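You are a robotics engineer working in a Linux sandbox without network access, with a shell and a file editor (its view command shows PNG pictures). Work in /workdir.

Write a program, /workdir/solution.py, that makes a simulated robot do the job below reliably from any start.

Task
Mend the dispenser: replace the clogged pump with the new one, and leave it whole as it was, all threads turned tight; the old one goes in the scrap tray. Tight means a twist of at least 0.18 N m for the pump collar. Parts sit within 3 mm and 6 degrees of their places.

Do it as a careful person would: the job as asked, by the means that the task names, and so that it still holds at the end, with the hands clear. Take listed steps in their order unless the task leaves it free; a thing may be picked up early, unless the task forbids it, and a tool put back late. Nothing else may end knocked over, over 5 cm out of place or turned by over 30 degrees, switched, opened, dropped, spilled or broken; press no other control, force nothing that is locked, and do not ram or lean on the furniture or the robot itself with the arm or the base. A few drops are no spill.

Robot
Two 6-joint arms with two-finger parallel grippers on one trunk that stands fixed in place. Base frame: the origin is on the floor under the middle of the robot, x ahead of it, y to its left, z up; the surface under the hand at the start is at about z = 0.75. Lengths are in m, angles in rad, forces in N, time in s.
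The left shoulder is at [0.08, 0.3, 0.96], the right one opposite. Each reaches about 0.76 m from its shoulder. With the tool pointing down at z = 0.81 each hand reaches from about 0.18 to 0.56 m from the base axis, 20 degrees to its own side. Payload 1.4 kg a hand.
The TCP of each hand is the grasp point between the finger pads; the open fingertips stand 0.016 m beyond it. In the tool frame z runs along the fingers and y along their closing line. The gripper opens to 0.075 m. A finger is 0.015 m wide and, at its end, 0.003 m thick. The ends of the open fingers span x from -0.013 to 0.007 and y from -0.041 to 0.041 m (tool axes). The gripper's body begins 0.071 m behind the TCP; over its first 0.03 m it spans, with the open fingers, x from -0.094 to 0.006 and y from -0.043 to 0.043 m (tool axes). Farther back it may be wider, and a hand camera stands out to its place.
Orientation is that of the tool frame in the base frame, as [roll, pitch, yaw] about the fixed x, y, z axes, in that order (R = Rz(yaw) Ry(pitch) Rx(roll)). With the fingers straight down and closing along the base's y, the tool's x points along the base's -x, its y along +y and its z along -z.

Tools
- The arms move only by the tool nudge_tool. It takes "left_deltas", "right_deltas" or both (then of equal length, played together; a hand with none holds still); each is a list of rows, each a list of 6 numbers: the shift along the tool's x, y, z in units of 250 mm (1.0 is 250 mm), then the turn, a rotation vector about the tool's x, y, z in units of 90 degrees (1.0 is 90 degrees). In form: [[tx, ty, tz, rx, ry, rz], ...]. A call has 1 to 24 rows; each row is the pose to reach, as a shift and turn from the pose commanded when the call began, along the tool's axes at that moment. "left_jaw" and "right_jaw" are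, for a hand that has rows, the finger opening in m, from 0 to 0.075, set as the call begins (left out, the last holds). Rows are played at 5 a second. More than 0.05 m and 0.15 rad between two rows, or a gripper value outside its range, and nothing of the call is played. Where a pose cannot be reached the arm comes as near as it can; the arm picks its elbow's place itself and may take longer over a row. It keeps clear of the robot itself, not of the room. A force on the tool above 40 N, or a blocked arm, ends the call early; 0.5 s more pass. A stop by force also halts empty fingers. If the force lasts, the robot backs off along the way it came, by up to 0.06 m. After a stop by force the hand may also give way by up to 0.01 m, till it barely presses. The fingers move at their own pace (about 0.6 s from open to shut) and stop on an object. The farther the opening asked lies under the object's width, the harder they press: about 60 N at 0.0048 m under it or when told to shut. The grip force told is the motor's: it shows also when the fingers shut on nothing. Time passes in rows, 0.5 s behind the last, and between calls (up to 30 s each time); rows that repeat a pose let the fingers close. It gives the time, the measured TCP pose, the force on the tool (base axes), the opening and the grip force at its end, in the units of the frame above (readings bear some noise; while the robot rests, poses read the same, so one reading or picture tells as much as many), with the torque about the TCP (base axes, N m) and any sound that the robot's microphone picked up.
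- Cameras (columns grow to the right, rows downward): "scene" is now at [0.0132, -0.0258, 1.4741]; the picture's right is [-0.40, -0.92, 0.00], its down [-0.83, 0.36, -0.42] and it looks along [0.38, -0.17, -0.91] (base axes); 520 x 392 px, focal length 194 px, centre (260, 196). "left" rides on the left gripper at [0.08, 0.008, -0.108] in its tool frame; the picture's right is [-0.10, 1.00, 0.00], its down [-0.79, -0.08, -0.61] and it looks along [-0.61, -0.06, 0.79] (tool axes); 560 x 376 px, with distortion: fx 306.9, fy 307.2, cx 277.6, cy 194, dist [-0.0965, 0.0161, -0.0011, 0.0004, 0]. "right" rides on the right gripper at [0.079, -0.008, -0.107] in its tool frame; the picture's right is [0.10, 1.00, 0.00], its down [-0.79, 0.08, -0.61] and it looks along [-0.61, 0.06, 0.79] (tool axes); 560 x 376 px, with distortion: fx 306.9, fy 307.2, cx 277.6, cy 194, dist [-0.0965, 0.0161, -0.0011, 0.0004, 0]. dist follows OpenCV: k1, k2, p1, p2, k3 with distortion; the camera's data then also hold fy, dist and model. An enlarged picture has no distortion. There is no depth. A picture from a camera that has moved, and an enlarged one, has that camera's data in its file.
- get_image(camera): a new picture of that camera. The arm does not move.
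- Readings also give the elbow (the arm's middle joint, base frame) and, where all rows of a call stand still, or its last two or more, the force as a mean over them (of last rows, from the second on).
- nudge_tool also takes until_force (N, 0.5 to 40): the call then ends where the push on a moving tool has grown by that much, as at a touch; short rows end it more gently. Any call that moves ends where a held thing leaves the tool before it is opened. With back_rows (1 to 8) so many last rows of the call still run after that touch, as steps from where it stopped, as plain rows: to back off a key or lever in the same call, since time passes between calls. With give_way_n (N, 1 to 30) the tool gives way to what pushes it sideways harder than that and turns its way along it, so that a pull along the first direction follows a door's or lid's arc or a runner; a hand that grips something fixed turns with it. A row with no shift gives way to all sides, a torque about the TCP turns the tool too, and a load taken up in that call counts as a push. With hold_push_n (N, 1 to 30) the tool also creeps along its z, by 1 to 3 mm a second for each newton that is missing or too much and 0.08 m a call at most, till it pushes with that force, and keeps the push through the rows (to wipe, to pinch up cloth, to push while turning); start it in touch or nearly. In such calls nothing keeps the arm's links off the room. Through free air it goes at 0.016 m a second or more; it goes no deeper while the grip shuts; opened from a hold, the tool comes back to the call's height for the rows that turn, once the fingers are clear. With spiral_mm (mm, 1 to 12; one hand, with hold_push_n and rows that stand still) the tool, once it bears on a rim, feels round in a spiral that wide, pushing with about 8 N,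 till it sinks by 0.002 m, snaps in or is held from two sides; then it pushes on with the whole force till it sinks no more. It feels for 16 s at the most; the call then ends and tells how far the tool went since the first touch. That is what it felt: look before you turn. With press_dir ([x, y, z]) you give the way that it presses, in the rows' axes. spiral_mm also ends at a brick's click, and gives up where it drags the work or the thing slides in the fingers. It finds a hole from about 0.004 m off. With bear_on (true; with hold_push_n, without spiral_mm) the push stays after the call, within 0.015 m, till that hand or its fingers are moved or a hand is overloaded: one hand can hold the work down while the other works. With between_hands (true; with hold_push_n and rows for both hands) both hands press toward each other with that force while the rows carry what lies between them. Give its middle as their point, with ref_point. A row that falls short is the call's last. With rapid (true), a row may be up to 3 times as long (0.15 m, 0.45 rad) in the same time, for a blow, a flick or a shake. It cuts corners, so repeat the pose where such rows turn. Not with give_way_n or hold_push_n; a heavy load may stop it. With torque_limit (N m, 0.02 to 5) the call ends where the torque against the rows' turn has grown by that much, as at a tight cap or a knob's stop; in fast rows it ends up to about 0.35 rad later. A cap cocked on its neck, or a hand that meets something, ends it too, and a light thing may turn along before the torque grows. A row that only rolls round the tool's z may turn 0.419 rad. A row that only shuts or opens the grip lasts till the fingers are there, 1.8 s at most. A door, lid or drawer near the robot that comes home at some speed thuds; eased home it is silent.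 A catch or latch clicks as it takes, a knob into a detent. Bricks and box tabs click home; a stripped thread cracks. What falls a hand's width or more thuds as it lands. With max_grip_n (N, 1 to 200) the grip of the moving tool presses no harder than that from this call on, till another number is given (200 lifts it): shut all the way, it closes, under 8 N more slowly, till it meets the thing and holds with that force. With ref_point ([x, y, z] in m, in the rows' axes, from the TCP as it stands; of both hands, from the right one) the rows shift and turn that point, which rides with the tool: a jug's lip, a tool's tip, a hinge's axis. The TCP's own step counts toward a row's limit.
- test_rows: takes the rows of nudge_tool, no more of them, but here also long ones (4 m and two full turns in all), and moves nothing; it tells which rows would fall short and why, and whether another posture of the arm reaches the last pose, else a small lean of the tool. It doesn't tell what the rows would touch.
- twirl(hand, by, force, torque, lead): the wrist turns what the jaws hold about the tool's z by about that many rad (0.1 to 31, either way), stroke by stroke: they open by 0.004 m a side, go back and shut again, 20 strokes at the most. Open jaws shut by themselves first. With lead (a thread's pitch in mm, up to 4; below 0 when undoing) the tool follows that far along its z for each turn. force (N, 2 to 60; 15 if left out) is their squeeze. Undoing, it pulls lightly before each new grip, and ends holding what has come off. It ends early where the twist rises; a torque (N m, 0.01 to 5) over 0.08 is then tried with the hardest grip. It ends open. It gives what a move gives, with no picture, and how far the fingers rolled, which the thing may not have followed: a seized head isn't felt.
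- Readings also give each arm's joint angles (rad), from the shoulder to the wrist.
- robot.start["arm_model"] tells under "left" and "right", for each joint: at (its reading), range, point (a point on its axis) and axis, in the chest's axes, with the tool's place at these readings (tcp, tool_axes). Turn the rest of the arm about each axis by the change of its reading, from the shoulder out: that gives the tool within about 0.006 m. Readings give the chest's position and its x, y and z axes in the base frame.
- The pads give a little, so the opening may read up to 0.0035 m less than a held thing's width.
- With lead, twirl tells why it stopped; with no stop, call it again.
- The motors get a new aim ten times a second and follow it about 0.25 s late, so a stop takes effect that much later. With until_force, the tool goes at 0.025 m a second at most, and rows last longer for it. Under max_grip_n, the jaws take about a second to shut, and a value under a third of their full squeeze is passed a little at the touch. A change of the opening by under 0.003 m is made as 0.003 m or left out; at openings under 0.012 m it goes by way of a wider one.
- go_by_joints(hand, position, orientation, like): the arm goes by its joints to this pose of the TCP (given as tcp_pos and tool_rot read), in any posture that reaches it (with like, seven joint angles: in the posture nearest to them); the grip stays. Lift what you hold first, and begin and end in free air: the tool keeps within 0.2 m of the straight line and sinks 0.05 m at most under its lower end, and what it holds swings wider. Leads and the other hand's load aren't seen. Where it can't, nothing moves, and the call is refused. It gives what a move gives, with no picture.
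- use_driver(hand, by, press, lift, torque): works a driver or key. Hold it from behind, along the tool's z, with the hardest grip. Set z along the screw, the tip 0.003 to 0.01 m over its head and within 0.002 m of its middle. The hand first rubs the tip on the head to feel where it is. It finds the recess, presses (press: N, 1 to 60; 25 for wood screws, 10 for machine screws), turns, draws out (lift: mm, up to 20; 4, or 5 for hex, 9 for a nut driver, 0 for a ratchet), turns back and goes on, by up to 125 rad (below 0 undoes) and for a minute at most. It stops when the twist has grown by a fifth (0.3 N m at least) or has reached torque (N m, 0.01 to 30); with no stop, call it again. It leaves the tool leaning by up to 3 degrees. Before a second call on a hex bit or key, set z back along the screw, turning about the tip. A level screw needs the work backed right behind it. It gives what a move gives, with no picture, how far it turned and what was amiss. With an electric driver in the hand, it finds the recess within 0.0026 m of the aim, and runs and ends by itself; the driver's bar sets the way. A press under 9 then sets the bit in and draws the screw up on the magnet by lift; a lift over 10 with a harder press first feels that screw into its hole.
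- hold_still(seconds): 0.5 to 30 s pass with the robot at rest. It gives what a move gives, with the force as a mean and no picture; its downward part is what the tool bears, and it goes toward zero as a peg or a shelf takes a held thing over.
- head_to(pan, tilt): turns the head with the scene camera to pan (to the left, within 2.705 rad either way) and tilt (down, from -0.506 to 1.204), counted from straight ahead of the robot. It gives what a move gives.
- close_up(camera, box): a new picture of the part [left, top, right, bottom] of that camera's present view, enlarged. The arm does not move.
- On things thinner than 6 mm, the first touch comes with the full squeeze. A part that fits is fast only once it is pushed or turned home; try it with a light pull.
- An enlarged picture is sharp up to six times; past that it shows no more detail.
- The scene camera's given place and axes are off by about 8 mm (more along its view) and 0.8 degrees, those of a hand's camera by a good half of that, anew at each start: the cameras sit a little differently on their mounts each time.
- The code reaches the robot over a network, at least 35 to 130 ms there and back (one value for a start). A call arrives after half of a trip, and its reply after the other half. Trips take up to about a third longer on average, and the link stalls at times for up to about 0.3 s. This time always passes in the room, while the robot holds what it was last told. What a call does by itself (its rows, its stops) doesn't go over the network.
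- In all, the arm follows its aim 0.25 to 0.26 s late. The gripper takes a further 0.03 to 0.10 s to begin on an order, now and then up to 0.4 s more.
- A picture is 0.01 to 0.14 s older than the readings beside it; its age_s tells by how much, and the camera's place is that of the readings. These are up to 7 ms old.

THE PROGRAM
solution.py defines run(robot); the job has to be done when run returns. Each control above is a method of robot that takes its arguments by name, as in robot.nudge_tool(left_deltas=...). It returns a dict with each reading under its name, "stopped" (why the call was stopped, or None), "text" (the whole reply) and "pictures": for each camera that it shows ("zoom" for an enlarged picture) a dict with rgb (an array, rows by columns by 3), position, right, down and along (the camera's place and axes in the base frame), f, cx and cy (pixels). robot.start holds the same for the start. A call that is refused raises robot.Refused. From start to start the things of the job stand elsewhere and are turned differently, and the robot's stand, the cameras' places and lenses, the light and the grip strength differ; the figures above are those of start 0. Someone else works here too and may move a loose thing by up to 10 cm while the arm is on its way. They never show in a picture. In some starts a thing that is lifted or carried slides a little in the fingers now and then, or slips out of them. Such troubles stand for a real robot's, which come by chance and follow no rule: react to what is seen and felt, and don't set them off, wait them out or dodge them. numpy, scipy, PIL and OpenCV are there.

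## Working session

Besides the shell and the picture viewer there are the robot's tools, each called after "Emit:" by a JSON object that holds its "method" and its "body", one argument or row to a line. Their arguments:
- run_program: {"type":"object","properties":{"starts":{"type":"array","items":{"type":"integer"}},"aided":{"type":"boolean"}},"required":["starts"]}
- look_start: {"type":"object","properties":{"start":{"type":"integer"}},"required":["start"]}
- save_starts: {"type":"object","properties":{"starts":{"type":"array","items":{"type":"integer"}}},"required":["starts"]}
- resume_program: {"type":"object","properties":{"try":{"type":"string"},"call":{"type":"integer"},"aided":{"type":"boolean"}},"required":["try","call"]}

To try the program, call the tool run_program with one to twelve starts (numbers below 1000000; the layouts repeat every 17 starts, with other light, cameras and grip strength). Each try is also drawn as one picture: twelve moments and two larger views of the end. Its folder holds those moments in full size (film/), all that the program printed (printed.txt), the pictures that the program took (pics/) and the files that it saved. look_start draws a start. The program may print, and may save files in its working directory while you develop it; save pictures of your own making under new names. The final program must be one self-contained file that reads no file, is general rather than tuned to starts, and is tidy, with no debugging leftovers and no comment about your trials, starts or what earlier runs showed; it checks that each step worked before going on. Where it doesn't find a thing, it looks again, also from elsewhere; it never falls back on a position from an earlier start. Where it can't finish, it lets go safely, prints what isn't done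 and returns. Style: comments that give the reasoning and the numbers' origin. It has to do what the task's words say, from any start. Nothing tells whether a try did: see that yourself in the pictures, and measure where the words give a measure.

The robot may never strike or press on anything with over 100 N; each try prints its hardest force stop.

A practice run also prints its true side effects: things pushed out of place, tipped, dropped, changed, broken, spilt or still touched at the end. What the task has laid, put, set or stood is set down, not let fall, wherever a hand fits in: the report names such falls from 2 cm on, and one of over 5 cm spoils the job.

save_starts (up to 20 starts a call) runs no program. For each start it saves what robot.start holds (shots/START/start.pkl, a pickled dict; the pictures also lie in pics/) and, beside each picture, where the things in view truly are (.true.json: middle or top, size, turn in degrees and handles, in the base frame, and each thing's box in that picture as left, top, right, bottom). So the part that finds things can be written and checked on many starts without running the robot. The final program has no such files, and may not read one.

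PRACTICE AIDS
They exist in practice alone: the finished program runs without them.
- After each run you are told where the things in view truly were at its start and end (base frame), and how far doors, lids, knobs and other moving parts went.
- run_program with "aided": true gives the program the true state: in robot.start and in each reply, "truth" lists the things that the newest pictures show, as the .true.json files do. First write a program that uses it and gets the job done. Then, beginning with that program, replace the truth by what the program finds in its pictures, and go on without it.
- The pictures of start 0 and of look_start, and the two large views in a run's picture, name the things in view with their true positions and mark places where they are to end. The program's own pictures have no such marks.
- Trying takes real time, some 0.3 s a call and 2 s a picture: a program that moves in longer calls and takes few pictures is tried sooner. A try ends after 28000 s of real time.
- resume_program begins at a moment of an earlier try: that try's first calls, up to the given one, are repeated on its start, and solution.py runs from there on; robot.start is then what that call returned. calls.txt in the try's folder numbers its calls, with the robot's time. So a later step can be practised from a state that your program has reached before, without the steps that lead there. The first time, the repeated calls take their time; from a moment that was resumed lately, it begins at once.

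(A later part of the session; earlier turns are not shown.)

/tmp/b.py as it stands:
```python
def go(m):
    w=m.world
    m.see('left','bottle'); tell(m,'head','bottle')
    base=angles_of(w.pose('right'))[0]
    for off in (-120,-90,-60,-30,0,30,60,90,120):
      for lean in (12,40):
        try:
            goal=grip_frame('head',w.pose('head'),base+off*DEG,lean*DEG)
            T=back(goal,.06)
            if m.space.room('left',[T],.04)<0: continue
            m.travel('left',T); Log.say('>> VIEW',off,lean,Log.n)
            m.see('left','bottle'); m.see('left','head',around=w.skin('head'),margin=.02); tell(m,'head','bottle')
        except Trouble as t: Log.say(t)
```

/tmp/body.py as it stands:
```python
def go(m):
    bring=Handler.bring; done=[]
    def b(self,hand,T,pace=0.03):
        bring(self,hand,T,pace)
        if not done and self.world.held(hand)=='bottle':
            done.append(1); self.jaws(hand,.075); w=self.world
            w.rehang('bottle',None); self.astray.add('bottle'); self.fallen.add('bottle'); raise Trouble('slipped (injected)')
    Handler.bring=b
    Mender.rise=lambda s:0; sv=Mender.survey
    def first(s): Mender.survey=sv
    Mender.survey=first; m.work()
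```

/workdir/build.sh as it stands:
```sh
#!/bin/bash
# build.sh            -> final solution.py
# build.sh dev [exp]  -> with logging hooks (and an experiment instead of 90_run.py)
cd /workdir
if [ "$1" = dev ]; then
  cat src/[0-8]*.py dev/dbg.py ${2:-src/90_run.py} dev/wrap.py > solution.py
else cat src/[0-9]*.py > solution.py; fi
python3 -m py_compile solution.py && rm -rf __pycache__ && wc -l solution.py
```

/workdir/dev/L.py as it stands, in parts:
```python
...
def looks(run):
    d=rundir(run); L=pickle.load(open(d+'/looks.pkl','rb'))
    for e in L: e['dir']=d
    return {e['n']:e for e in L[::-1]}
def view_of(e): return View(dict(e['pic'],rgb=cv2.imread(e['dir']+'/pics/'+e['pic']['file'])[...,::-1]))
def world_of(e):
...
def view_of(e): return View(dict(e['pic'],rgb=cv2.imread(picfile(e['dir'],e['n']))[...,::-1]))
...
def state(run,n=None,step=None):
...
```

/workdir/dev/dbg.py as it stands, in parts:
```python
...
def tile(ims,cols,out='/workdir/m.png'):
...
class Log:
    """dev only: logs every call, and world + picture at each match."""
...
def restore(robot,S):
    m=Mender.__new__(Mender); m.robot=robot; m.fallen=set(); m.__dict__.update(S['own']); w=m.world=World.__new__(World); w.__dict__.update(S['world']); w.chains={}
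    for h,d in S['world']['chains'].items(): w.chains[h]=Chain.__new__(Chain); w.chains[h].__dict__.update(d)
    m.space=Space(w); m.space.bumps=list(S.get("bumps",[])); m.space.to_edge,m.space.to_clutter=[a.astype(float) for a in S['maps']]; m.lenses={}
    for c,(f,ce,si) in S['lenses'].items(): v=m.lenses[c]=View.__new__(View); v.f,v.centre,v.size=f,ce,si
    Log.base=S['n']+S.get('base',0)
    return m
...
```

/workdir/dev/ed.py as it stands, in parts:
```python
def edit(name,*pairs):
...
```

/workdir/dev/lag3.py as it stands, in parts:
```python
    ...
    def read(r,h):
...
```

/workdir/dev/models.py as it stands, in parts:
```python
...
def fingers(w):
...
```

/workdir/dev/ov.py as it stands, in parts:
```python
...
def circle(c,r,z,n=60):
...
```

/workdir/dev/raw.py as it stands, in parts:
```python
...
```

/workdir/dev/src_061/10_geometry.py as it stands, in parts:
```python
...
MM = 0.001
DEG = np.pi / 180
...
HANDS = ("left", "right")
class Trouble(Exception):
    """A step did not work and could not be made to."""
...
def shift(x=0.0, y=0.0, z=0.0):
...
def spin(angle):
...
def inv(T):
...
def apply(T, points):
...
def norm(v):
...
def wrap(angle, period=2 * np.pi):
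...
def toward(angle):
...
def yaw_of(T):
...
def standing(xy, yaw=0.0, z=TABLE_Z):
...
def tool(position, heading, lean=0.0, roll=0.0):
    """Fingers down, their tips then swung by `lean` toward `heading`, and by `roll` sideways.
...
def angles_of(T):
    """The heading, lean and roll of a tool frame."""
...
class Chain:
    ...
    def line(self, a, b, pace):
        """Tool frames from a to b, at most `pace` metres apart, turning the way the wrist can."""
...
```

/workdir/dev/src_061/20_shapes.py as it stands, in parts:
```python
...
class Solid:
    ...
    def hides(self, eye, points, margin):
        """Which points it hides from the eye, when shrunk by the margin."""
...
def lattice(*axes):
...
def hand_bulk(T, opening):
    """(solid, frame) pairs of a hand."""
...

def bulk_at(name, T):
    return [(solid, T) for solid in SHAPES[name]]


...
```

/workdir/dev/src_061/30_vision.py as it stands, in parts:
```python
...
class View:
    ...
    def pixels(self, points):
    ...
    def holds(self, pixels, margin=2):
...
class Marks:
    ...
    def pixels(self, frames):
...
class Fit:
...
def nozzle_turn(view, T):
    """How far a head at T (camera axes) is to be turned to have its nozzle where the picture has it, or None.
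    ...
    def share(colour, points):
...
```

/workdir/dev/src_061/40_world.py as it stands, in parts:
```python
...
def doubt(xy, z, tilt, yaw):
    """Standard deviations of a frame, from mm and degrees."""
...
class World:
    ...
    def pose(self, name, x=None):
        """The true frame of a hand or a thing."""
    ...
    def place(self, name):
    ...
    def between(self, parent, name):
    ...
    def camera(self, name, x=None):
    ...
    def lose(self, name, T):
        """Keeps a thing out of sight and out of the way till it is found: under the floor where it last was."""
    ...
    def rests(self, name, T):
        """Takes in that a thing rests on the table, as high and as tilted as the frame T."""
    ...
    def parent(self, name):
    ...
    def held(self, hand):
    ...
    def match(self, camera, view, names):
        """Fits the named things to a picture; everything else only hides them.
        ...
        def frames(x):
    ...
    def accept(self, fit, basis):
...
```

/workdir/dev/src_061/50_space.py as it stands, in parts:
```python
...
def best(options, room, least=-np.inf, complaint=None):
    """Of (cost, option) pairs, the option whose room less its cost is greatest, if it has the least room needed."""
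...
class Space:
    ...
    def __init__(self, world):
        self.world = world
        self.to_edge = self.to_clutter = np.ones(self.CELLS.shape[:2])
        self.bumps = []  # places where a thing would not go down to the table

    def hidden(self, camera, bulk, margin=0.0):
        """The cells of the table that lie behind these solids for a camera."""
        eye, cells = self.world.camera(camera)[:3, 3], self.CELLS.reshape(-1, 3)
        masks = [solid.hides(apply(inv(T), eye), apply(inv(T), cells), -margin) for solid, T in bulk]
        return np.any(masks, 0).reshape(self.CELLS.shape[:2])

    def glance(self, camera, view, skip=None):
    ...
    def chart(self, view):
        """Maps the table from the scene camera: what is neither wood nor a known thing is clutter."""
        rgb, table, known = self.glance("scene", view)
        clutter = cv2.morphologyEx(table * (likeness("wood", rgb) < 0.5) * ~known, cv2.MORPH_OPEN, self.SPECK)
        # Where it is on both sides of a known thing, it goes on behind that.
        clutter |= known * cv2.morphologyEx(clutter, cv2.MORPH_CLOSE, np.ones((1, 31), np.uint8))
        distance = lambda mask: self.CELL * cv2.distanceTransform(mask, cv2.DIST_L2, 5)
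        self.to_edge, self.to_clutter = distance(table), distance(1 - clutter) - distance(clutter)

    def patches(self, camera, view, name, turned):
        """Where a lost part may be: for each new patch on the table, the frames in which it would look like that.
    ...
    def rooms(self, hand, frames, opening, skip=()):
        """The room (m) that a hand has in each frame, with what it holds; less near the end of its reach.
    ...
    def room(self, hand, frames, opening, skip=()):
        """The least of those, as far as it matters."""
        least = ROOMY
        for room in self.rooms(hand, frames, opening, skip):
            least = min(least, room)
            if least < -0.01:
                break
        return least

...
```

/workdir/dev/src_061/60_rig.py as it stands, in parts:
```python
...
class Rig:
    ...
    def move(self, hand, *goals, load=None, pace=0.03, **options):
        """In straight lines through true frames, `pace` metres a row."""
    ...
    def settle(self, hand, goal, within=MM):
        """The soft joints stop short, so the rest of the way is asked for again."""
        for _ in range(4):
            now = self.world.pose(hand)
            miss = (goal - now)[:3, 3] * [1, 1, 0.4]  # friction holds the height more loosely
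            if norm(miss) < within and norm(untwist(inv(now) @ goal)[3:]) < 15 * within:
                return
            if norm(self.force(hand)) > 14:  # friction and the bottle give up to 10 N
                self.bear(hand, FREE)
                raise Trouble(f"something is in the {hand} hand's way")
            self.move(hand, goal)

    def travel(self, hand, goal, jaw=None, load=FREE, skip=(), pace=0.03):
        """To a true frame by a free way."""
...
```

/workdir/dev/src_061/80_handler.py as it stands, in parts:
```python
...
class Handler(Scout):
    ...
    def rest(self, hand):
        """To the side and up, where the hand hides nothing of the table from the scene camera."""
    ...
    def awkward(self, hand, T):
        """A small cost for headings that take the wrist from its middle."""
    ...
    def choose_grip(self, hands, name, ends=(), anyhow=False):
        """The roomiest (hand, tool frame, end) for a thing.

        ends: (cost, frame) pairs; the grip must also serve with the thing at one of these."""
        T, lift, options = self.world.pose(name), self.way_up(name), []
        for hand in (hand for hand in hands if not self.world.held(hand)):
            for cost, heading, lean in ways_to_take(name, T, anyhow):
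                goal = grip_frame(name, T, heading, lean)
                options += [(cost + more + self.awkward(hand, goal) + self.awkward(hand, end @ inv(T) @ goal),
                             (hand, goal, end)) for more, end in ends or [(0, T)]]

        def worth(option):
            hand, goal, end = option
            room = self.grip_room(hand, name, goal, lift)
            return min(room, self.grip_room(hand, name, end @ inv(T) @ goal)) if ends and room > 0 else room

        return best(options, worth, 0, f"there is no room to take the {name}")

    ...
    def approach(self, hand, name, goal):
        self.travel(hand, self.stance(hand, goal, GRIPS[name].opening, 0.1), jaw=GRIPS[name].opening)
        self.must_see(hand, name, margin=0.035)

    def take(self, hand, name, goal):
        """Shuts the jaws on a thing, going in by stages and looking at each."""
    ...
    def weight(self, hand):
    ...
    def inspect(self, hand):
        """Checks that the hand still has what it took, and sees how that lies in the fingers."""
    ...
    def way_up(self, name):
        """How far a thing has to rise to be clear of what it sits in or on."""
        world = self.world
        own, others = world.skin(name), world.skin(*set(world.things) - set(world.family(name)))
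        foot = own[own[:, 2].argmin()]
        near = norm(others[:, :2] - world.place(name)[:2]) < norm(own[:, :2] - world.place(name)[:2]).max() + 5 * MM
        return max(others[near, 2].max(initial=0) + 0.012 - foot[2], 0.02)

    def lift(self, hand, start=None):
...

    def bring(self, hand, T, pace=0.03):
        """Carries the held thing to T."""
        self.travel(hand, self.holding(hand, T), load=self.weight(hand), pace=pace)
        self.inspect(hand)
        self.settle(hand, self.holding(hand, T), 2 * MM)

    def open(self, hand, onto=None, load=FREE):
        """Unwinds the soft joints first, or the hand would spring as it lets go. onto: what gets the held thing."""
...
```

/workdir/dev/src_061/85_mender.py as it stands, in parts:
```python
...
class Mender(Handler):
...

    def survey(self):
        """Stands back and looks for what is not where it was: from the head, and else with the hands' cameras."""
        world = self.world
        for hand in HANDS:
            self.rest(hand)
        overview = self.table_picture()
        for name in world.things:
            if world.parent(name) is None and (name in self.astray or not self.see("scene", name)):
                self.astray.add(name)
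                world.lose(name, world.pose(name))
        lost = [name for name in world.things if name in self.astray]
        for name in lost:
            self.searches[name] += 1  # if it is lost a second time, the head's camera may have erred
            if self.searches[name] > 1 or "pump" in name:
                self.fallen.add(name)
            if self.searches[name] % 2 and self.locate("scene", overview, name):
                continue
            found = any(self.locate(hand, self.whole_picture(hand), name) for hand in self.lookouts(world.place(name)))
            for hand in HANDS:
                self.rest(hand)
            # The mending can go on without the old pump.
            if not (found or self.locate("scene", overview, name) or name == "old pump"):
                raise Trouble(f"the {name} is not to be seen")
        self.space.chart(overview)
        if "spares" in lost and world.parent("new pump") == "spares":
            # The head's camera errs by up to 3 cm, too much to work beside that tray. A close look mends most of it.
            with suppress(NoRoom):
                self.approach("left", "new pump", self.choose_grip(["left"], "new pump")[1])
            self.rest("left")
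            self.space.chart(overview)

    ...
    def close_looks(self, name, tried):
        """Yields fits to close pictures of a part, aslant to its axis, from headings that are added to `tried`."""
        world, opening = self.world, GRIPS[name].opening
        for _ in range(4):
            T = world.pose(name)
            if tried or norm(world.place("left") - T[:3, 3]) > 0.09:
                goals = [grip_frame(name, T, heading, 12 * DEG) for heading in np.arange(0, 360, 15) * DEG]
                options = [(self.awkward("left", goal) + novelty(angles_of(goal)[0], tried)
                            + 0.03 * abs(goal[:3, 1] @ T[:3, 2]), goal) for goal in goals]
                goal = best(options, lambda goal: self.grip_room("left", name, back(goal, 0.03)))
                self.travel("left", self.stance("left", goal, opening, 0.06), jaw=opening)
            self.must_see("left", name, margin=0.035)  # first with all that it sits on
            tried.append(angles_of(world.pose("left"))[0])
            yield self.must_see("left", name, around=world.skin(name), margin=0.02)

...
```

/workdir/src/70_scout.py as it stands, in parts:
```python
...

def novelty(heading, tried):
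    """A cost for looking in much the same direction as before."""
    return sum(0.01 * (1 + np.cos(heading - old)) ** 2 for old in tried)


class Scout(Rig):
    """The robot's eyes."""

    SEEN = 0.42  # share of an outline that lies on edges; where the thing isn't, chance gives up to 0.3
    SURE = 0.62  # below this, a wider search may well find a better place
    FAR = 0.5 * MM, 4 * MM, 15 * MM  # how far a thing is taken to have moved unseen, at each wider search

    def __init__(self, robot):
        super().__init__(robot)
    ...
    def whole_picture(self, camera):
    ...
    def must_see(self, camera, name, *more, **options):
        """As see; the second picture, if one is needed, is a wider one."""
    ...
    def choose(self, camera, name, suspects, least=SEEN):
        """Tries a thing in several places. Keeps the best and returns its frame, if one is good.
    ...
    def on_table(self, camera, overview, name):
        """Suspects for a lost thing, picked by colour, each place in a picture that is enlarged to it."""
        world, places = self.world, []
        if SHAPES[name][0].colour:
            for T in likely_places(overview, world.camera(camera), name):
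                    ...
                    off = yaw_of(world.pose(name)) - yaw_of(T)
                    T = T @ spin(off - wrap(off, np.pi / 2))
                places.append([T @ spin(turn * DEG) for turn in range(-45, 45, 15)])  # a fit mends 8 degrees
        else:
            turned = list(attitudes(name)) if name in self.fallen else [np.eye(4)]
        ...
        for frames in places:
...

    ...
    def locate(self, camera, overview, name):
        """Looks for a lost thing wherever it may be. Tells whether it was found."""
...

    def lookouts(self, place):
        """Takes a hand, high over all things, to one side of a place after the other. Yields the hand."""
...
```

```bash
cd /workdir/dev; cat ed.py; cat > /tmp/e.py <<'EOF'
from ed import edit
edit('50',
'''        self.bumps = []  # places where a thing would not go down to the table
''','''        self.charted = False
        self.bumps = []  # places where a thing would not go down to the table
''',
'''        eye, cells = self.world.camera(camera)[:3, 3], self.CELLS.reshape(-1, 3)
        masks = [solid.hides(apply(inv(T), eye), apply(inv(T), cells), -margin) for solid, T in bulk]
        return np.any(masks, 0).reshape(self.CELLS.shape[:2])
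''','''        eye = self.world.camera(camera)[:3, 3]
        return behind(bulk, eye, self.CELLS.reshape(-1, 3), margin).reshape(self.CELLS.shape[:2])
''',
'''        self.to_edge, self.to_clutter = distance(table), distance(1 - clutter) - distance(clutter)
''','''        self.to_edge, self.to_clutter = distance(table), distance(1 - clutter) - distance(clutter)
        self.charted = True
''',
'''            least = ROOMY
            for T, room in zip(frames, self.rooms(hand, frames, opening, skip)):
''','''            frames = chain.line(start, frames[0], 0.007) + frames[1:]  # a rim close by could lie between two steps
            least = ROOMY
            for T, room in zip(frames, self.rooms(hand, frames, opening, skip)):
''')
edit('20',
'''def bulk_at(name, T):''','''def behind(bulk, eye, points, margin):
    """Which points some (solid, frame) pairs hide from the eye, when grown by the margin."""
    return np.any([solid.hides(apply(inv(T), eye), apply(inv(T), points), -margin) for solid, T in bulk], 0)


def bulk_at(name, T):''')
edit('70',
('    def lookouts(self, place):',None),
'''    def in_sight(self, camera, T, spots):
        """Which spots a camera in the frame T has in its picture, clear of the known things and of its fingers."""
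        world, lens = self.world, self.lenses[camera]
        bulk = [pair for name in world.things for pair in world.bulk(name)]
        if camera in HANDS:
            bulk += hand_bulk(T @ inv(world.mounts[camera]), 0.075)[:3]
        return lens.holds(lens.pixels(apply(inv(T), spots)), 25) & ~behind(bulk, T[:3, 3], spots, 0.015)

    def lookouts(self, place):
        """Yields (hand, tool frame) pairs, each to see the most of what is still unseen of the table round a place."""
        world, space = self.world, self.space
        spots = space.CELLS[::4, ::4][space.to_edge[::4, ::4] > 0]
        spots = spots[norm((spots - place)[:, :2]) < 0.25]
        odds = 1 / (1 + (norm((spots - place)[:, :2]) / 0.12) ** 6)  # it is moved 0.1 m, or rolls farther
        odds *= 0.05 ** self.in_sight("scene", world.camera("scene"), spots)
        # The fingers stay over the dispenser's top, and over the leaflet's while it isn't known where that is.
        views = [(hand, tool([*(place - distance * toward(heading))[:2], z], heading, lean * DEG))
                 for hand in HANDS if not world.held(hand) for z in (1.05, 0.98)[:1 + space.charted]
                 for heading in np.arange(0, 360, 15) * DEG
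                 for distance, lean in ((0.05, 0), (0.13, 15), (0.21, 25), (0.3, 30))]
        sights = [self.in_sight(hand, T @ world.mounts[hand], spots) for hand, T in views]
        while True:
            options = [(-0.05 * (sight @ odds) / odds.sum() + 0.05, k) for k, sight in enumerate(sights)]
            k = best(options, lambda k: space.room(views[k][0], views[k][1:], 0.075, HANDS), 0,
                     "there is no other side to look from")
            odds *= 0.2 ** sights.pop(k)
            yield views.pop(k)
''',
'''def novelty(heading, tried):
    """A cost for looking in much the same direction as before."""
    return sum(0.01 * (1 + np.cos(heading - old)) ** 2 for old in tried)


''','')
edit('80',
'''        T, lift, options = self.world.pose(name), self.way_up(name), []''','''        T, lift, options = self.world.pose(name), max(self.way_up(name), 0.02), []''',
'''        return max(others[near, 2].max(initial=0) + 0.012 - foot[2], 0.02)
''','''        return others[near, 2].max(initial=0) + 0.012 - foot[2]
''',
('''        now = self.world.pose(hand)
        start = now if start is None''','''    def bring('''),
'''        name, now = self.world.held(hand), self.world.pose(hand)
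        start = now if start is None else shift(z=now[2, 3] - start[2, 3]) @ start
        self.move(hand, start, shift(z=max(self.way_up(name), 0.02)) @ start, load=self.weight(hand), pace=0.01)
        self.inspect(hand)
        for _ in range(3):  # the soft joints stop up to 1 cm short, and the thing may have slid in the fingers
            if self.way_up(name) > 3 * MM:
                self.move(hand, shift(z=self.way_up(name)) @ self.world.pose(hand), pace=0.01)

''')
edit('85',
'''            found = any(self.locate(hand, self.whole_picture(hand), name) for hand in self.lookouts(world.place(name)))
            for hand in HANDS:
                self.rest(hand)
            # The mending can go on without the old pump.
            if not (found or self.locate("scene", overview, name) or name == "old pump"):
''','''            # The mending can go on without the old pump.
            if not (self.look_round(name) or self.locate("scene", overview, name) or name == "old pump"):
''',
'''    def survey(self):''','''    def look_round(self, name):
        """Searches for a lost thing with the hands' cameras, from more places each time. Tells whether it was found."""
        for hand, T in islice(self.lookouts(self.world.place(name)), 2 + self.searches[name]):
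            self.travel(hand, T, jaw=0.075)
            found = self.locate(hand, self.whole_picture(hand), name)
            self.rest(hand)
            if found:
                return True
        return False

    def survey(self):''',
'''                options = [(self.awkward("left", goal) + novelty(angles_of(goal)[0], tried)
                            + 0.03 * abs(goal[:3, 1] @ T[:3, 2]), goal) for goal in goals]
''','''                again = lambda goal: sum(0.01 * (1 + np.cos(angles_of(goal)[0] - old)) ** 2 for old in tried)
                options = [(self.awkward("left", goal) + again(goal) + 0.03 * abs(goal[:3, 1] @ T[:3, 2]), goal)
                           for goal in goals]
''')
EOF
PYTHONPATH=.:$PYTHONPATH python3 /tmp/e.py; sed -n 1,26p ../src/10_geometry.py; sed -n '186,194p' ../src/10_geometry.py; grep -n ">>\|!!" ../runs/061_start124/log.txt | sed -n '18,45p'
```

```text
def edit(name,*pairs):
    import glob
    p=glob.glob(f'/workdir/src/{name}*')[0]; s=open(p).read()
    for a,b in zip(pairs[::2],pairs[1::2]):
        if isinstance(a,tuple):
            i=s.index(a[0]); j=s.index(a[1],i+1) if a[1] else len(s); s=s[:i]+b+s[j:]
        else:
            assert s.count(a)==1,(name,s.count(a),a); s=s.replace(a,b)
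    open(p,'w').write(s)
"""Replaces the clogged pump of a soap dispenser.

Cover, head and collar come off, the old pump goes into the scrap tray, and the
new pump, collar, head and cover go on. The arms are soft and their readings are
off by up to 2 cm, while the parts fit to about a millimetre. So every grip and
every fit is led by pictures, and one filter keeps what they have shown.

Lengths are in m, angles in rad and forces in N, unless a comment says otherwise.
A frame is a 4 x 4 matrix.
"""

from collections import Counter, namedtuple
from contextlib import contextmanager, suppress

import cv2
import numpy as np
from scipy.spatial import ConvexHull
from scipy.spatial.transform import Rotation

MM = 0.001
DEG = np.pi / 180
UP = np.array([0.0, 0.0, 1.0])
TABLE_Z = 0.75
HANDS = ("left", "right")


        return bearing(np.asarray(position)[:2] - self.base[:2])

    def line(self, a, b, pace):
        """Tool frames from a to b, at most `pace` metres apart, turning the way the wrist can."""
        ends = np.array([np.r_[T[:3, 3], angles_of(T)] for T in (a, b)])
        ends[:, 3] = [self.ahead(end) + wrap(end[3] - self.ahead(end)) for end in ends]
        way = ends[1] - ends[0]
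        n = int(max(norm(way[:3]) / pace, np.abs(way[3:]).sum() / min(0.14, 8 * pace))) + 1  # rows turn 0.15 at most
        return [tool(step[:3], *step[3:]) for step in np.linspace(*ends, n + 1)[1:]]
312:>> set_down left @231 t347
331:>> scrap_old_pump  @249 t376
333:>> release  @250 t380
337:>> fetch old pump @254 t386
441:>> put_on new pump @297 t443
442:>> steady  @297 t443
463:>> fetch new pump @316 t467
481:>> way_on new pump @333 t486
524:>> sits_right new pump @372 t524
536:>> put_on collar @376 t524
537:>> fetch collar @376 t524
552:>> way_on collar @390 t540
596:>> screw_on  @430 t578
747:>> sits_right collar @581 t765
760:>> put_on head @585 t765
761:>> fetch head @585 t765
762:>> find_nozzle  @585 t765
770:>> withdraw  @588 t772
771:!! TROUBLE the head is not where it was [('fit', 1756), ('put_on', 2233), ('fetch', 2186), ('find_nozzle', 1964), ('close_looks', 1939), ('must_see', 1316)]
780:>> survey  @599 t793
789:>> locate scene head @608 t796
794:>> locate right head @612 t803
798:>> locate right head @615 t805
802:>> locate right head @618 t808
806:>> locate scene head @620 t814
810:>> withdraw  @622 t814
811:!! TROUBLE the head is not to be seen []
814:>> survey  @624 t816
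```

```bash
cd /workdir/dev; cat > /tmp/e.py <<'EOF'
from ed import edit
edit('10','from contextlib import contextmanager, suppress\n','from contextlib import contextmanager, suppress\nfrom itertools import islice\n')
edit('80',
'''        self.must_see(hand, name, margin=0.035)

    def take(''','''        fit, T = self.must_see(hand, name, margin=0.035), self.world.pose(name)
        if name == "bottle" and fit.share[name] < 0.75:  # the label's edges may have been taken for its corners
            turned = self.choose(hand, name, [(fit.view, None, F, doubt(12, 1, 0.5, 8)) for F in square_turns(T)])
            if turned is not None:
                self.world.rests(name, standing(T[:3, 3]))
                if abs(yaw_of(inv(T) @ turned)) > 20 * DEG:
                    raise Trouble("the bottle is not turned as it seemed")

    def take(''')
edit('70',
'''                places.append([T @ spin(turn * DEG) for turn in range(-45, 45, 15)])  # a fit mends 8 degrees
''','''                places.append(square_turns(T))
''',
'''class Scout(Rig):''','''def square_turns(T):
    """Frames to try for a square thing whose turn isn't known; a fit mends the 8 degrees that are left."""
    return [T @ spin(turn * DEG) for turn in range(-45, 45, 15)]


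class Scout(Rig):''')
EOF
PYTHONPATH=.:$PYTHONPATH python3 /tmp/e.py; sed -i 's/m.space=Space(w); /m.space=Space(w); m.space.charted=True; /' dbg.py; sed -n 1,12p ../src/70_scout.py; grep -n "look right\|look left" ../runs/061_start122/log.txt | head -12
cat > /tmp/t.py <<'EOF'
from L import *
m=state('061_start124',599)
w=m.world
print(w.place('head'),w.place('bottle'))
w.lose('head',w.pose('head'))
t=time.time()
for hand,T in islice(m.lookouts(w.place('head')),6):
    print(hand,T[:3,3],np.array(angles_of(T))/DEG,time.time()-t)
EOF
PYTHONPATH=.:$PYTHONPATH python3 /tmp/t.py
```

```text
# ------------------------------------------------------------------- scout

def square_turns(T):
    """Frames to try for a square thing whose turn isn't known; a fit mends the 8 degrees that are left."""
    return [T @ spin(turn * DEG) for turn in range(-45, 45, 15)]


class Scout(Rig):
    """The robot's eyes."""

68: #18 look left x1.9 z2 5 spares 1.00/46 new pump 0.91/57
77: #21 look right x1.2 z2 1 bottle 0.49/8 old pump 0.88/7 collar 0.76/11 head 0.74/14 cover 0.60/10
78: #21 look right x1.2 z2 1 bottle 0.46/7 old pump 0.88/7 collar 0.83/13 head 0.74/13 cover 0.57/9
79: #21 look right x1.2 z2 2 bottle 0.61/16 old pump 0.88/7 collar 0.89/14 head 0.71/13 cover 0.63/12
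81: #23 look right x1.0 z2 2 bottle 0.36/0 old pump 0.80/2 collar 0.76/6 head 0.73/11 cover 0.62/10
82: #23 look right x1.0 z2 1 bottle 0.45/6 old pump 0.80/2 collar 0.65/4 head 0.70/10 cover 0.59/11
83: #23 look right x1.0 z2 1 bottle 0.57/12 old pump 1.00/2 collar 0.64/4 head 0.61/7 cover 0.91/20
85: #25 look right x1.3 z2 1 bottle 0.47/18 old pump 0.58/3 collar 0.67/8 head 0.54/1 cover 0.50/4
86: #25 look right x1.3 z2 5 bottle 0.54/25 old pump 0.54/2 collar 0.66/9 head 0.25/0 cover 0.52/5
87: #25 look right x1.3 z2 1 bottle 0.73/36 old pump 0.38/0 collar 0.52/6 head 0.73/3 cover 0.02/-4
92: #30 look right x1.1 z2 1 bottle 0.67/30 old pump 0.50/1 collar 0.63/7 head 0.25/-1 cover 0.53/4
117: #53 look left x2.6 z2 5 bottle 0.37/7 old pump 0.80/4 collar 0.86/16 head 0.50/4 cover 0.82/20
[0.36 0.27 0.75] [0.37 0.16 0.75]
left [0.27 0.37 0.98] [-45.  15.   0.] 1.1756598949432373
left [0.23 0.31 0.98] [-15.  15.   0.] 2.0387957096099854
right [ 0.28 -0.02  1.05] [75. 30.  0.] 2.3845396041870117
right [0.21 0.01 1.05] [60. 30.  0.] 3.597203254699707
left [0.24 0.34 0.98] [-30.  15.   0.] 4.706833839416504
right [ 0.28 -0.02  0.98] [75. 30.  0.] 6.075825929641724
```

```bash
cd /workdir; printf 'def go(m):\n    Mender.rise=lambda s:0\n    m.work()\n' > /tmp/b.py; python3 dev/resume.py 061_start124 599 /tmp/b.py
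```

```text
2512 solution.py
061_start124 call 599
```

Emit:
{"method": "resume_program", "body": {
  "try": "061_start124",
  "call": 599
}}

```text
start 124: the program ran to its end; ended at 1040 s after 206 calls; force stops 0; side effects: none; picture: runs/064_start124/film.png
truly, at the start (base frame, m): hand wash dispenser middle [0.435, 0.193, 0.81], turned -123.0 degrees; new pump middle [0.483, 0.355, 0.826], turned -76.0 degrees; pump head middle [0.432, 0.195, 0.904], turned -123.0 degrees; pump collar middle [0.435, 0.193, 0.867], turned -123.0 degrees; dust cover middle [0.435, 0.193, 0.884], turned -123.0 degrees; clogged pump middle [0.435, 0.193, 0.839], turned -123.0 degrees; disp scrap top [0.457, -0.265, 0.754], turned -91.0 degrees; green spares tray middle [0.483, 0.354, 0.793], turned -76.0 degrees; scrap tray middle [0.457, -0.265, 0.759], turned -91.0 degrees; crumpled wet wipe middle [0.644, -0.226, 0.762], its own corners [[0.578, -0.187, 0.778], [0.61, -0.263, 0.753], [0.68, -0.28, 0.77], [0.669, -0.183, 0.753]], 54% lying open; fresh wet wipe middle [0.69, -0.341, 0.76], its own corners [[0.614, -0.322, 0.76], [0.615, -0.36, 0.76], [0.765, -0.36, 0.76], [0.764, -0.322, 0.76]], 65% lying open; pack of wet wipes middle [0.69, -0.342, 0.759]; leaflet middle [0.693, 0.123, 0.883], turned -87.0 degrees; plastic basket middle [0.723, -0.293, 0.788], turned -90.0 degrees; folded wet wipe middle [0.758, -0.22, 0.755], its own corners [[0.725, -0.182, 0.753], [0.724, -0.182, 0.753], [0.725, -0.183, 0.754], [0.726, -0.182, 0.754]], 27% lying open; dish cloth middle [0.593, -0.642, 0.751], its own corners [[0.498, -0.543, 0.751], [0.493, -0.731, 0.751], [0.681, -0.738, 0.751], [0.687, -0.55, 0.751]], 100% lying open
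truly, at the end (base frame, m): hand wash dispenser middle [0.44, 0.189, 0.81], turned -124.0 degrees; new pump middle [0.44, 0.189, 0.839], turned -81.0 degrees; pump head middle [0.437, 0.191, 0.904], turned -123.0 degrees; pump collar middle [0.44, 0.189, 0.867], turned -144.0 degrees; dust cover middle [0.44, 0.189, 0.884], turned -155.0 degrees; clogged pump middle [0.453, -0.265, 0.764], turned -174.0 degrees; disp scrap top [0.457, -0.265, 0.754], turned -91.0 degrees; green spares tray middle [0.482, 0.354, 0.793], turned -76.0 degrees; scrap tray middle [0.457, -0.265, 0.759], turned -91.0 degrees
truly, parts that move: spray bottle trigger turns from 0 (shut) to 20 (open) degrees: -0 at the start, -0 to -0 on the way, -0 at the end
the dispenser is mended
```

```bash
cd /workdir; grep -n ">> \|!!\|= head" runs/064_start124/log.txt | head -8; for r in 118 122; do n=$(grep -n "nozzle is not" runs/061_start$r/log.txt | head -1 | cut -d: -f1); sed -n "$((n-22)),$((n))p" runs/061_start$r/log.txt | cut -c1-170; echo; done; sed -n '/^def nozzle_turn/,/^def likely/p' src/30_vision.py
```

```text
1:>> survey  @0 t793
10:>> locate scene head @9 t796
11:    = head est [357.2, 274.6, -1000.0] yaw -95 tilt 0.0
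13:>> locate left head @11 t802
16:    = head est [425.7, 219.5, 750.4] yaw -96 tilt 0.0
21:>> put_on head @14 t806
22:>> steady  @14 t806
47:>> fetch head @31 t833
 #670 t896 nudge l 2x[0.5, -0.6, 9.1, -0.0, 0.5, -0.2]  p [372.9, 144.0, 933.7] F [-1.1, 0.8, -0.9] Mz 0.0 w 40.1 g 0 
 #671 t897 nudge l 3x[-1.3, -0.4, 10.3, 0.1, -0.2, -0.1]  p [372.4, 143.4, 923.2] F [4.5, -1.5, 0.5] Mz -0.05 w 40.1 g 0 
 #672 t898 nudge l 2x[-2.0, -0.2, 9.7, 0.2, -0.1, 0.0]  p [373.6, 144.5, 913.8] F [-2.7, 0.5, -0.6] Mz 0.01 w 40.1 g 0 
 #673 look left x2.8 z2 1 bottle 0.76/28 collar 0.75/44 head 0.87/115 new pump 0.00/0
 #674 t900 nudge l 1x[0.0, 0.0, 0.0, 0.0, 0.0, 0.0] {'max_grip_n': 25, 'left_jaw': 0.0} p [372.8, 144.5, 912.3] F [-0.1, -0.1, -0.5] Mz 0.02 w 21.3 g 21 
 #675 t901 nudge l 1x[-0.0, 0.3, -0.0, -0.0, -0.0, 2.6]  p [372.4, 144.7, 912.3] F [-4.7, 2.3, 0.3] Mz 0.04 w 21.3 g 20 
 #676 t902 nudge l 1x[1.9, -0.2, -0.7, -0.2, -0.0, -0.1]  p [372.4, 144.2, 912.4] F [0.0, 0.2, -0.3] Mz 0.01 w 21.3 g 21 
 #677 t903 nudge l 1x[0.0, 0.0, 0.0, 0.0, 0.0, 0.0] {'left_jaw': 0.04} p [372.2, 143.9, 912.4] F [1.0, -0.1, -0.7] Mz -0.02 w 40.1 g 0 
 #679 t905 nudge l 7x[3.7, 0.5, -40.0, 0.2, 0.0, 0.1]  p [371.8, 143.8, 948.2] F [0.1, 0.8, -0.9] Mz -0.01 w 40.1 g 0 
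>> find_nozzle  @679 t905
 #680 look left x1.4 z2 2 bottle 0.89/30 collar 0.86/26 head 0.85/47 new pump 0.00/0
 #681 look left x2.5 z2 1 bottle 0.80/44 collar 0.77/40 head 0.86/83 new pump 0.00/0
 #682 t911 nudge l 21x[-7.1, 11.0, -16.7, 12.3, -6.9, 125.9] {'left_jaw': 0.04} p [372.7, 155.8, 971.6] F [0.1, -0.7, -0.1] Mz 0.05 w 40.1 g 0 
 #683 look left x1.7 z2 1 bottle 0.92/29 collar 0.80/28 head 0.83/40 new pump 0.00/0
 #684 look left x2.8 z2 0 bottle 0.77/23 collar 0.80/47 head 0.82/65 new pump 1.00/1
 #685 t917 nudge l 19x[-17.2, -10.2, 4.4, -25.2, 0.4, -117.2] {'left_jaw': 0.04} p [361.6, 135.8, 972.5] F [-0.7, 0.8, 0.0] Mz -0.06 w 40.1 g 0 
 #686 look left x1.7 z2 1 bottle 0.83/21 collar 0.87/31 head 0.87/56 new pump 0.00/0
 #687 look left x2.9 z2 0 bottle 0.74/28 collar 0.80/45 head 0.87/91 new pump 0.50/0
 #688 t922 nudge l 19x[-18.4, 10.6, 3.4, 25.2, -0.3, 117.2] {'left_jaw': 0.04} p [372.3, 156.1, 973.4] F [-0.9, 1.2, -0.4] Mz 0.01 w 40.1 g 0 
 #689 look left x1.7 z2 0 bottle 0.90/28 collar 0.80/28 head 0.73/34 new pump 1.00/1
 #690 look left x2.8 z2 0 bottle 0.79/24 collar 0.82/47 head 0.84/67 new pump 1.00/0
>> withdraw  @690 t922
!! TROUBLE the head's nozzle is not to be seen [('fit', 1760), ('aim_nozzle', 2299), ('nozzle_error', 2291), ('find_nozzle', 1969)]

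 #704 look right x1.7 z2 1 head 0.82/5 bottle 0.46/7 collar 0.67/9 new pump 0.00/0
 #704 look right x1.7 z2 0 head 1.00/9 bottle 0.46/8 collar 0.81/12 new pump 0.00/0
 #704 look right x1.7 z2 0 head 0.93/9 bottle 0.72/15 collar 0.81/12 new pump 0.00/0
 #705 t897 nudge l 1x[1.2, 11.6, 13.6, -4.7, -0.6, -1.8]  p [362.8, 161.9, 910.8] F [0.9, 0.2, 11.7] Mz -0.03 w 21.2 g 22 
 #706 t898 nudge l 3x[-2.9, -11.4, -20.5, 4.3, 0.4, 0.0]  p [363.4, 162.0, 911.9] F [0.3, 0.1, 2.5] Mz 0.01 w 21.2 g 22 
 #707 t899 nudge l 1x[0.0, 0.0, 0.0, 0.0, 0.0, 0.0] {'left_jaw': 0.04} p [363.3, 161.8, 911.7] F [-0.7, 0.1, 0.7] Mz 0.02 w 40.1 g 0 
 #709 t901 nudge l 7x[0.6, -2.5, -45.0, 0.9, 0.2, -0.2]  p [360.0, 154.9, 947.4] F [-0.6, 0.4, 0.4] Mz 0.01 w 40.1 g 0 
>> aim_nozzle  @709 t901
>> find_nozzle  @709 t901
 #710 look left x1.5 z2 1 bottle 0.93/22 collar 0.83/27 head 0.84/48 new pump 0.50/0
 #711 look left x2.7 z2 1 bottle 0.76/19 collar 0.78/41 head 0.87/89 new pump 0.50/0
 #712 t907 nudge l 20x[-16.4, 8.6, -17.7, 30.0, 0.6, 135.6] {'left_jaw': 0.04} p [359.1, 173.4, 971.3] F [0.0, 0.2, 1.4] Mz 0.0 w 40.1 g 0 
 #713 look left x1.7 z2 2 bottle 0.92/31 collar 0.89/30 head 0.86/44 new pump 1.00/0
 #714 look left x2.9 z2 1 bottle 0.80/30 collar 0.82/45 head 0.83/70 new pump 1.00/1
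 #715 t910 nudge l 12x[-8.5, -9.8, 1.7, -15.9, -0.2, -73.1] {'left_jaw': 0.04} p [351.4, 159.9, 971.4] F [0.4, 0.1, -0.5] Mz -0.03 w 40.1 g 0 
 #716 look left x1.7 z2 0 bottle 0.86/28 collar 0.84/32 head 0.85/52 new pump 0.00/0
 #717 look left x2.9 z2 0 bottle 0.88/29 collar 0.83/52 head 0.78/78 new pump 0.67/0
 #718 t918 nudge l 24x[1.7, -5.9, 3.5, 0.8, 12.4, 135.2] {'left_jaw': 0.04} p [353.8, 153.7, 970.6] F [-2.1, 1.2, -1.1] Mz 0.04 w 40.1 g 0 
 #719 t918 nudge l 1x[0.0, 0.0, 0.0, 0.0, 0.0, 0.0] {'left_jaw': 0.04} p [353.5, 153.2, 970.6] F [1.0, -0.7, -0.2] Mz 0.03 w 40.1 g 0 
 #720 look left x1.6 z2 1 bottle 0.89/38 collar 0.83/25 head 0.98/56 new pump 0.00/0
 #721 look left x2.9 z2 0 bottle 0.85/60 collar 0.68/33 head 0.93/94 new pump 0.00/0
>> withdraw  @721 t918
!! TROUBLE the head's nozzle is not to be seen [('fit', 1760), ('aim_nozzle', 2299), ('nozzle_error', 2291), ('find_nozzle', 1969)]

def nozzle_turn(view, T):
    """How far a head at T (camera axes) is to be turned to have its nozzle where the picture has it, or None.

    From some sides the nozzle is black on black, but its top always has the very shade of the head's top."""
    colours = lambda points: view.colours(view.pixels(apply(T, points * MM)))
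    own = np.median(colours(lattice([-5, 0, 5], [-5, 0, 5], [22])[:, :, 0]), (0, 1))
    turns = np.arange(-180, 180, 2) * DEG

    def alike(xs, ys):
        points = lattice(xs, ys, [20]).reshape(-1, 3)
        ratios = np.log((colours(np.array([apply(spin(turn), points) for turn in turns])) + 8) / (own + 8))
        shade = ratios.mean(2)
        return np.exp(-(shade / 0.25) ** 2 - (norm(ratios - shade[..., None]) / 0.1) ** 2).mean(1)

    across, along = np.arange(-2, 3), np.arange(-18, -12)
    votes = alike(across, along) * (1 - (2 * alike([-4.5, 4.5], along) + alike(across, [-22])) / 3)
    top, off = votes.max(), wrap(turns - turns[votes.argmax()])
    if top < max(0.35, 2 * votes[np.abs(off) > 30 * DEG].max()):
        return None
    return turns[votes.argmax()] + np.average(off, weights=np.maximum(votes - top / 2, 0))


def likely_places(view, eye, name):
```

```bash
cd /workdir/dev; python3 raw.py 4 0.55 061_start118:681 061_start118:684 061_start118:687 061_start118:690 061_start122:711 061_start122:714 061_start122:717 061_start122:721; grep -c "find_nozzle" ../runs/061_start1*/log.txt
```

```text
../runs/061_start117/log.txt:4
../runs/061_start118/log.txt:9
../runs/061_start119/log.txt:3
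../runs/061_start120/log.txt:3
../runs/061_start121/log.txt:3
../runs/061_start122/log.txt:8
../runs/061_start123/log.txt:4
../runs/061_start124/log.txt:3
../runs/061_start125/log.txt:5
../runs/061_start126/log.txt:1
```

View /workdir/m.png

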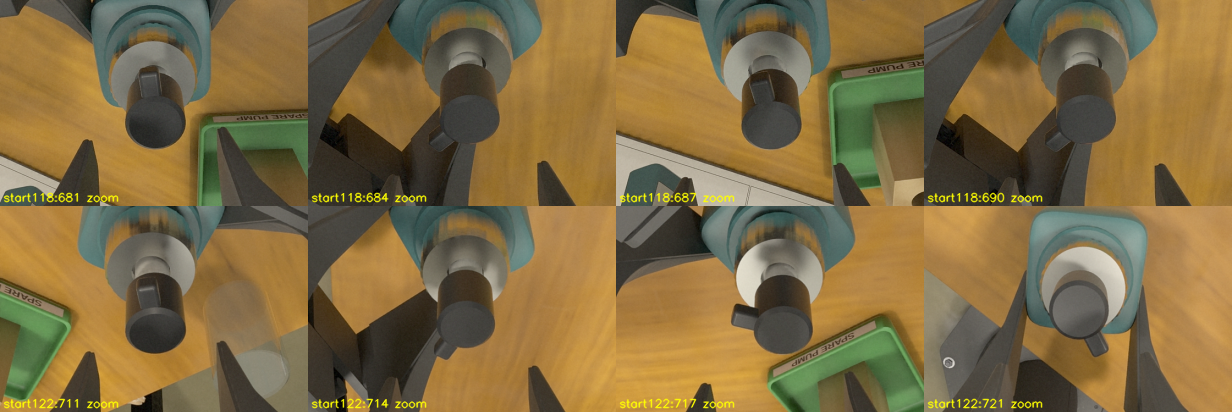

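```bash
cd /workdir/dev; cat > /tmp/t.py <<'EOF'
from L import *
Log.say=lambda *a:0
ims=[]
for run,ns in(('061_start118',(681,684,687,690)),('061_start122',(711,714,717,721))):
    Ls=looks(run)
    for n in ns:
        e=Ls[n]; w=world_of(e); view=view_of(e); fit,basis=w.match('left',view,e['names']); w.accept(fit,basis)
        T=inv(w.camera('left'))@w.pose('head')
        colours = lambda points: view.colours(view.pixels(apply(T, points * MM)))
        own = np.median(colours(lattice([-5, 0, 5], [-5, 0, 5], [22])[:, :, 0]), (0, 1))
        turns = np.arange(-180, 180, 2) * DEG
        def alike(xs, ys):
            points = lattice(xs, ys, [20]).reshape(-1, 3)
            ratios = np.log((colours(np.array([apply(spin(turn), points) for turn in turns])) + 8) / (own + 8))
            shade = ratios.mean(2)
            return np.exp(-(shade / 0.25) ** 2 - (norm(ratios - shade[..., None]) / 0.1) ** 2).mean(1)
        across, along = np.arange(-2, 3), np.arange(-18, -12)
        a,b,c=alike(across, along),alike([-4.5, 4.5], along),alike(across, [-22])
        votes=a*(1-(2*b+c)/3); k=votes.argmax(); off=wrap(turns-turns[k])
        print(n,'own',own,'turn %.0f top %.2f second %.2f'%(turns[k]/DEG,votes[k],votes[np.abs(off)>30*DEG].max()),'a %.2f b %.2f c %.2f'%(a[k],b[k],c[k]),'head z %.1f'%(w.between('bottle','head')[2,3]*1e3),nozzle_turn(view,T))
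        im=view.rgb.copy(); im=np.clip(im.astype(float)*1.6,0,255).astype(np.uint8)
        for pts,col in((lattice(across,along,[20]),(0,255,0)),(lattice([-4.5,4.5],along,[20]),(255,0,0)),(lattice(across,[-22],[20]),(255,0,0)),(np.array([11*toward(t)+[0,0,22] for t in np.arange(0,6.28,.3)]),(0,255,255))):
            for u in view.pixels(apply(T@spin(turns[k]),pts.reshape(-1,3)*MM)): cv2.circle(im,tuple(int(round(v)) for v in u),1,col,-1)
        c=view.pixels(apply(T,np.array([0,0,.02]))).astype(int); im=np.pad(im,((130,130),(130,130),(0,0)))[c[1]:c[1]+260,c[0]:c[0]+260]
        ims.append(im)
tile(ims,4)
EOF
PYTHONPATH=.:$PYTHONPATH python3 /tmp/t.py; grep -n '"head"' ../src/20_shapes.py; sed -n '/"head": \[/,+3p' ../src/20_shapes.py
```

```text
681 own [27.59 28.26 26.81] turn -2 top 0.25 second 0.00 a 0.26 b 0.00 c 0.01 head z 143.7 None
684 own [35.4  34.72 32.47] turn 0 top 0.74 second 0.56 a 0.74 b 0.00 c 0.00 head z 143.5 None
687 own [42.95 42.96 40.54] turn 0 top 0.26 second 0.00 a 0.26 b 0.00 c 0.00 head z 143.6 None
690 own [37.89 38.02 35.87] turn 2 top 0.77 second 0.49 a 0.77 b 0.00 c 0.00 head z 143.6 None
711 own [22.46 21.55 19.44] turn -16 top 0.13 second 0.01 a 0.14 b 0.02 c 0.10 head z 142.8 None
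714 own [40.74 38.87 35.09] turn 2 top 0.69 second 0.38 a 0.77 b 0.11 c 0.09 head z 143.6 None
717 own [42.86 41.54 36.67] turn -2 top 0.31 second 0.00 a 0.31 b 0.00 c 0.00 head z 143.6 None
721 own [70.69 68.89 64.26] turn 2 top 0.19 second 0.06 a 0.19 b 0.00 c 0.00 head z 143.7 None
113:    "head": [lathe((-0.4, 11.1), (20.4, 11.1), (22, 9.7), creases=[2]), NOZZLE],
125:SEAT = {"old pump": 0.021, "new pump": 0.021, "collar": 0.107, "head": 0.143, "cover": 0.095}
183:        rolls = (HEAD_ROLL, np.pi - HEAD_ROLL) if lying and name == "head" else (0,)
184:        for heading in range(0, 360, 15 if "pump" in name else 30) if lying or name == "head" else (0,):
    "head": [lathe((-0.4, 11.1), (20.4, 11.1), (22, 9.7), creases=[2]), NOZZLE],
    # Body, and the rims of its two holes.
    "collar": [lathe((0, 19), (19.5, 19), (21, 18.2), creases=[2], weight=0.6),
               *(lathe((z - 0.1, r), (z + 0.1, r), weight=0.6, clear=True) for z, r in ((21, 8), (0, 14.6)))],
```

View /workdir/m.png

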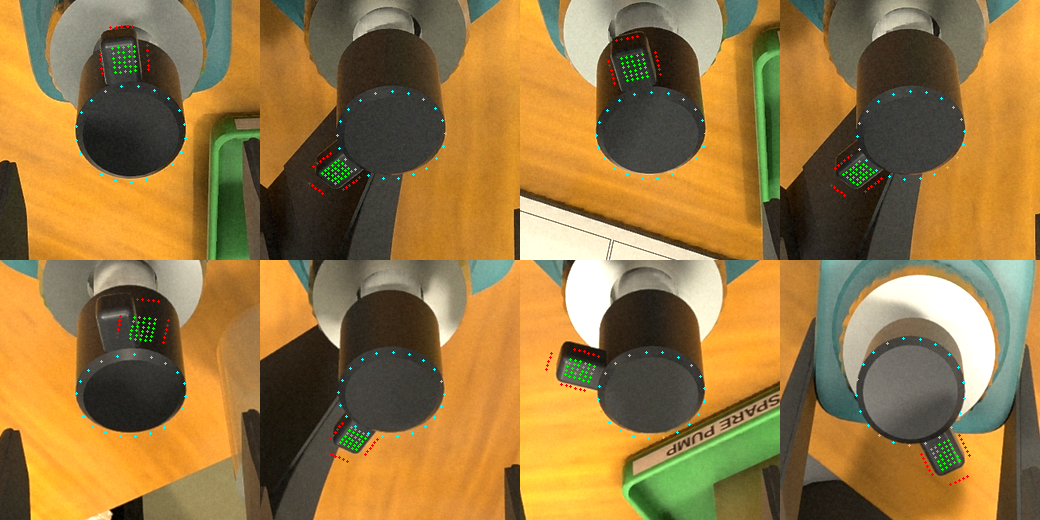

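```bash
cd /workdir/dev; cat > /tmp/t.py <<'EOF'
from L import *
import re,os
Log.say=lambda *a:0
data=[]
for d in sorted(glob.glob('/workdir/runs/0*')):
    run=d.split('/')[-1]
    if int(run[:3])<33 or not os.path.exists(d+'/looks.pkl') or not os.path.exists(d+'/log.txt'): continue
    lines=open(d+'/log.txt').read().split('\n'); ns=[]; on=False; last=None
    for l in lines:
        if l.startswith('>> find_nozzle'): on=True; last=None; continue
        if not on: continue
        m=re.match(r' #(\d+) look left',l)
        if m: last=int(m[1]); continue
        if last: ns.append(last); last=None
        if l.startswith('>>') or l.startswith('    ='): on=False
    if not ns: continue
    try: Ls=looks(run)
    except Exception as ex: print(run,ex); continue
    for n in ns:
        try:
            e=Ls[n]; w=world_of(e); view=view_of(e); fit,basis=w.match('left',view,e['names'])
        except Exception as ex: print(run,n,repr(ex)[:50]); continue
        if fit.share.get('head',0)<.5: continue
        w.accept(fit,basis); T=inv(w.camera('left'))@w.pose('head')
        c=view.pixels(apply(T,np.array([0,0,.02]))).astype(int)
        if not view.holds(c): continue
        rgb=np.pad(view.rgb,((130,130),(130,130),(0,0)))[c[1]:c[1]+260,c[0]:c[0]+260].copy()
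        data.append(dict(run=run,n=n,rgb=rgb,f=view.f,centre=view.centre-c+130,T=T,parent=w.parent('head'),old=nozzle_turn(view,T)))
pickle.dump(data,open('/tmp/noz.pkl','wb')); print(len(data),sum(d['old'] is None for d in data))
EOF
PYTHONPATH=.:$PYTHONPATH timeout 560 python3 /tmp/t.py | tail
```

```text
206 31
```

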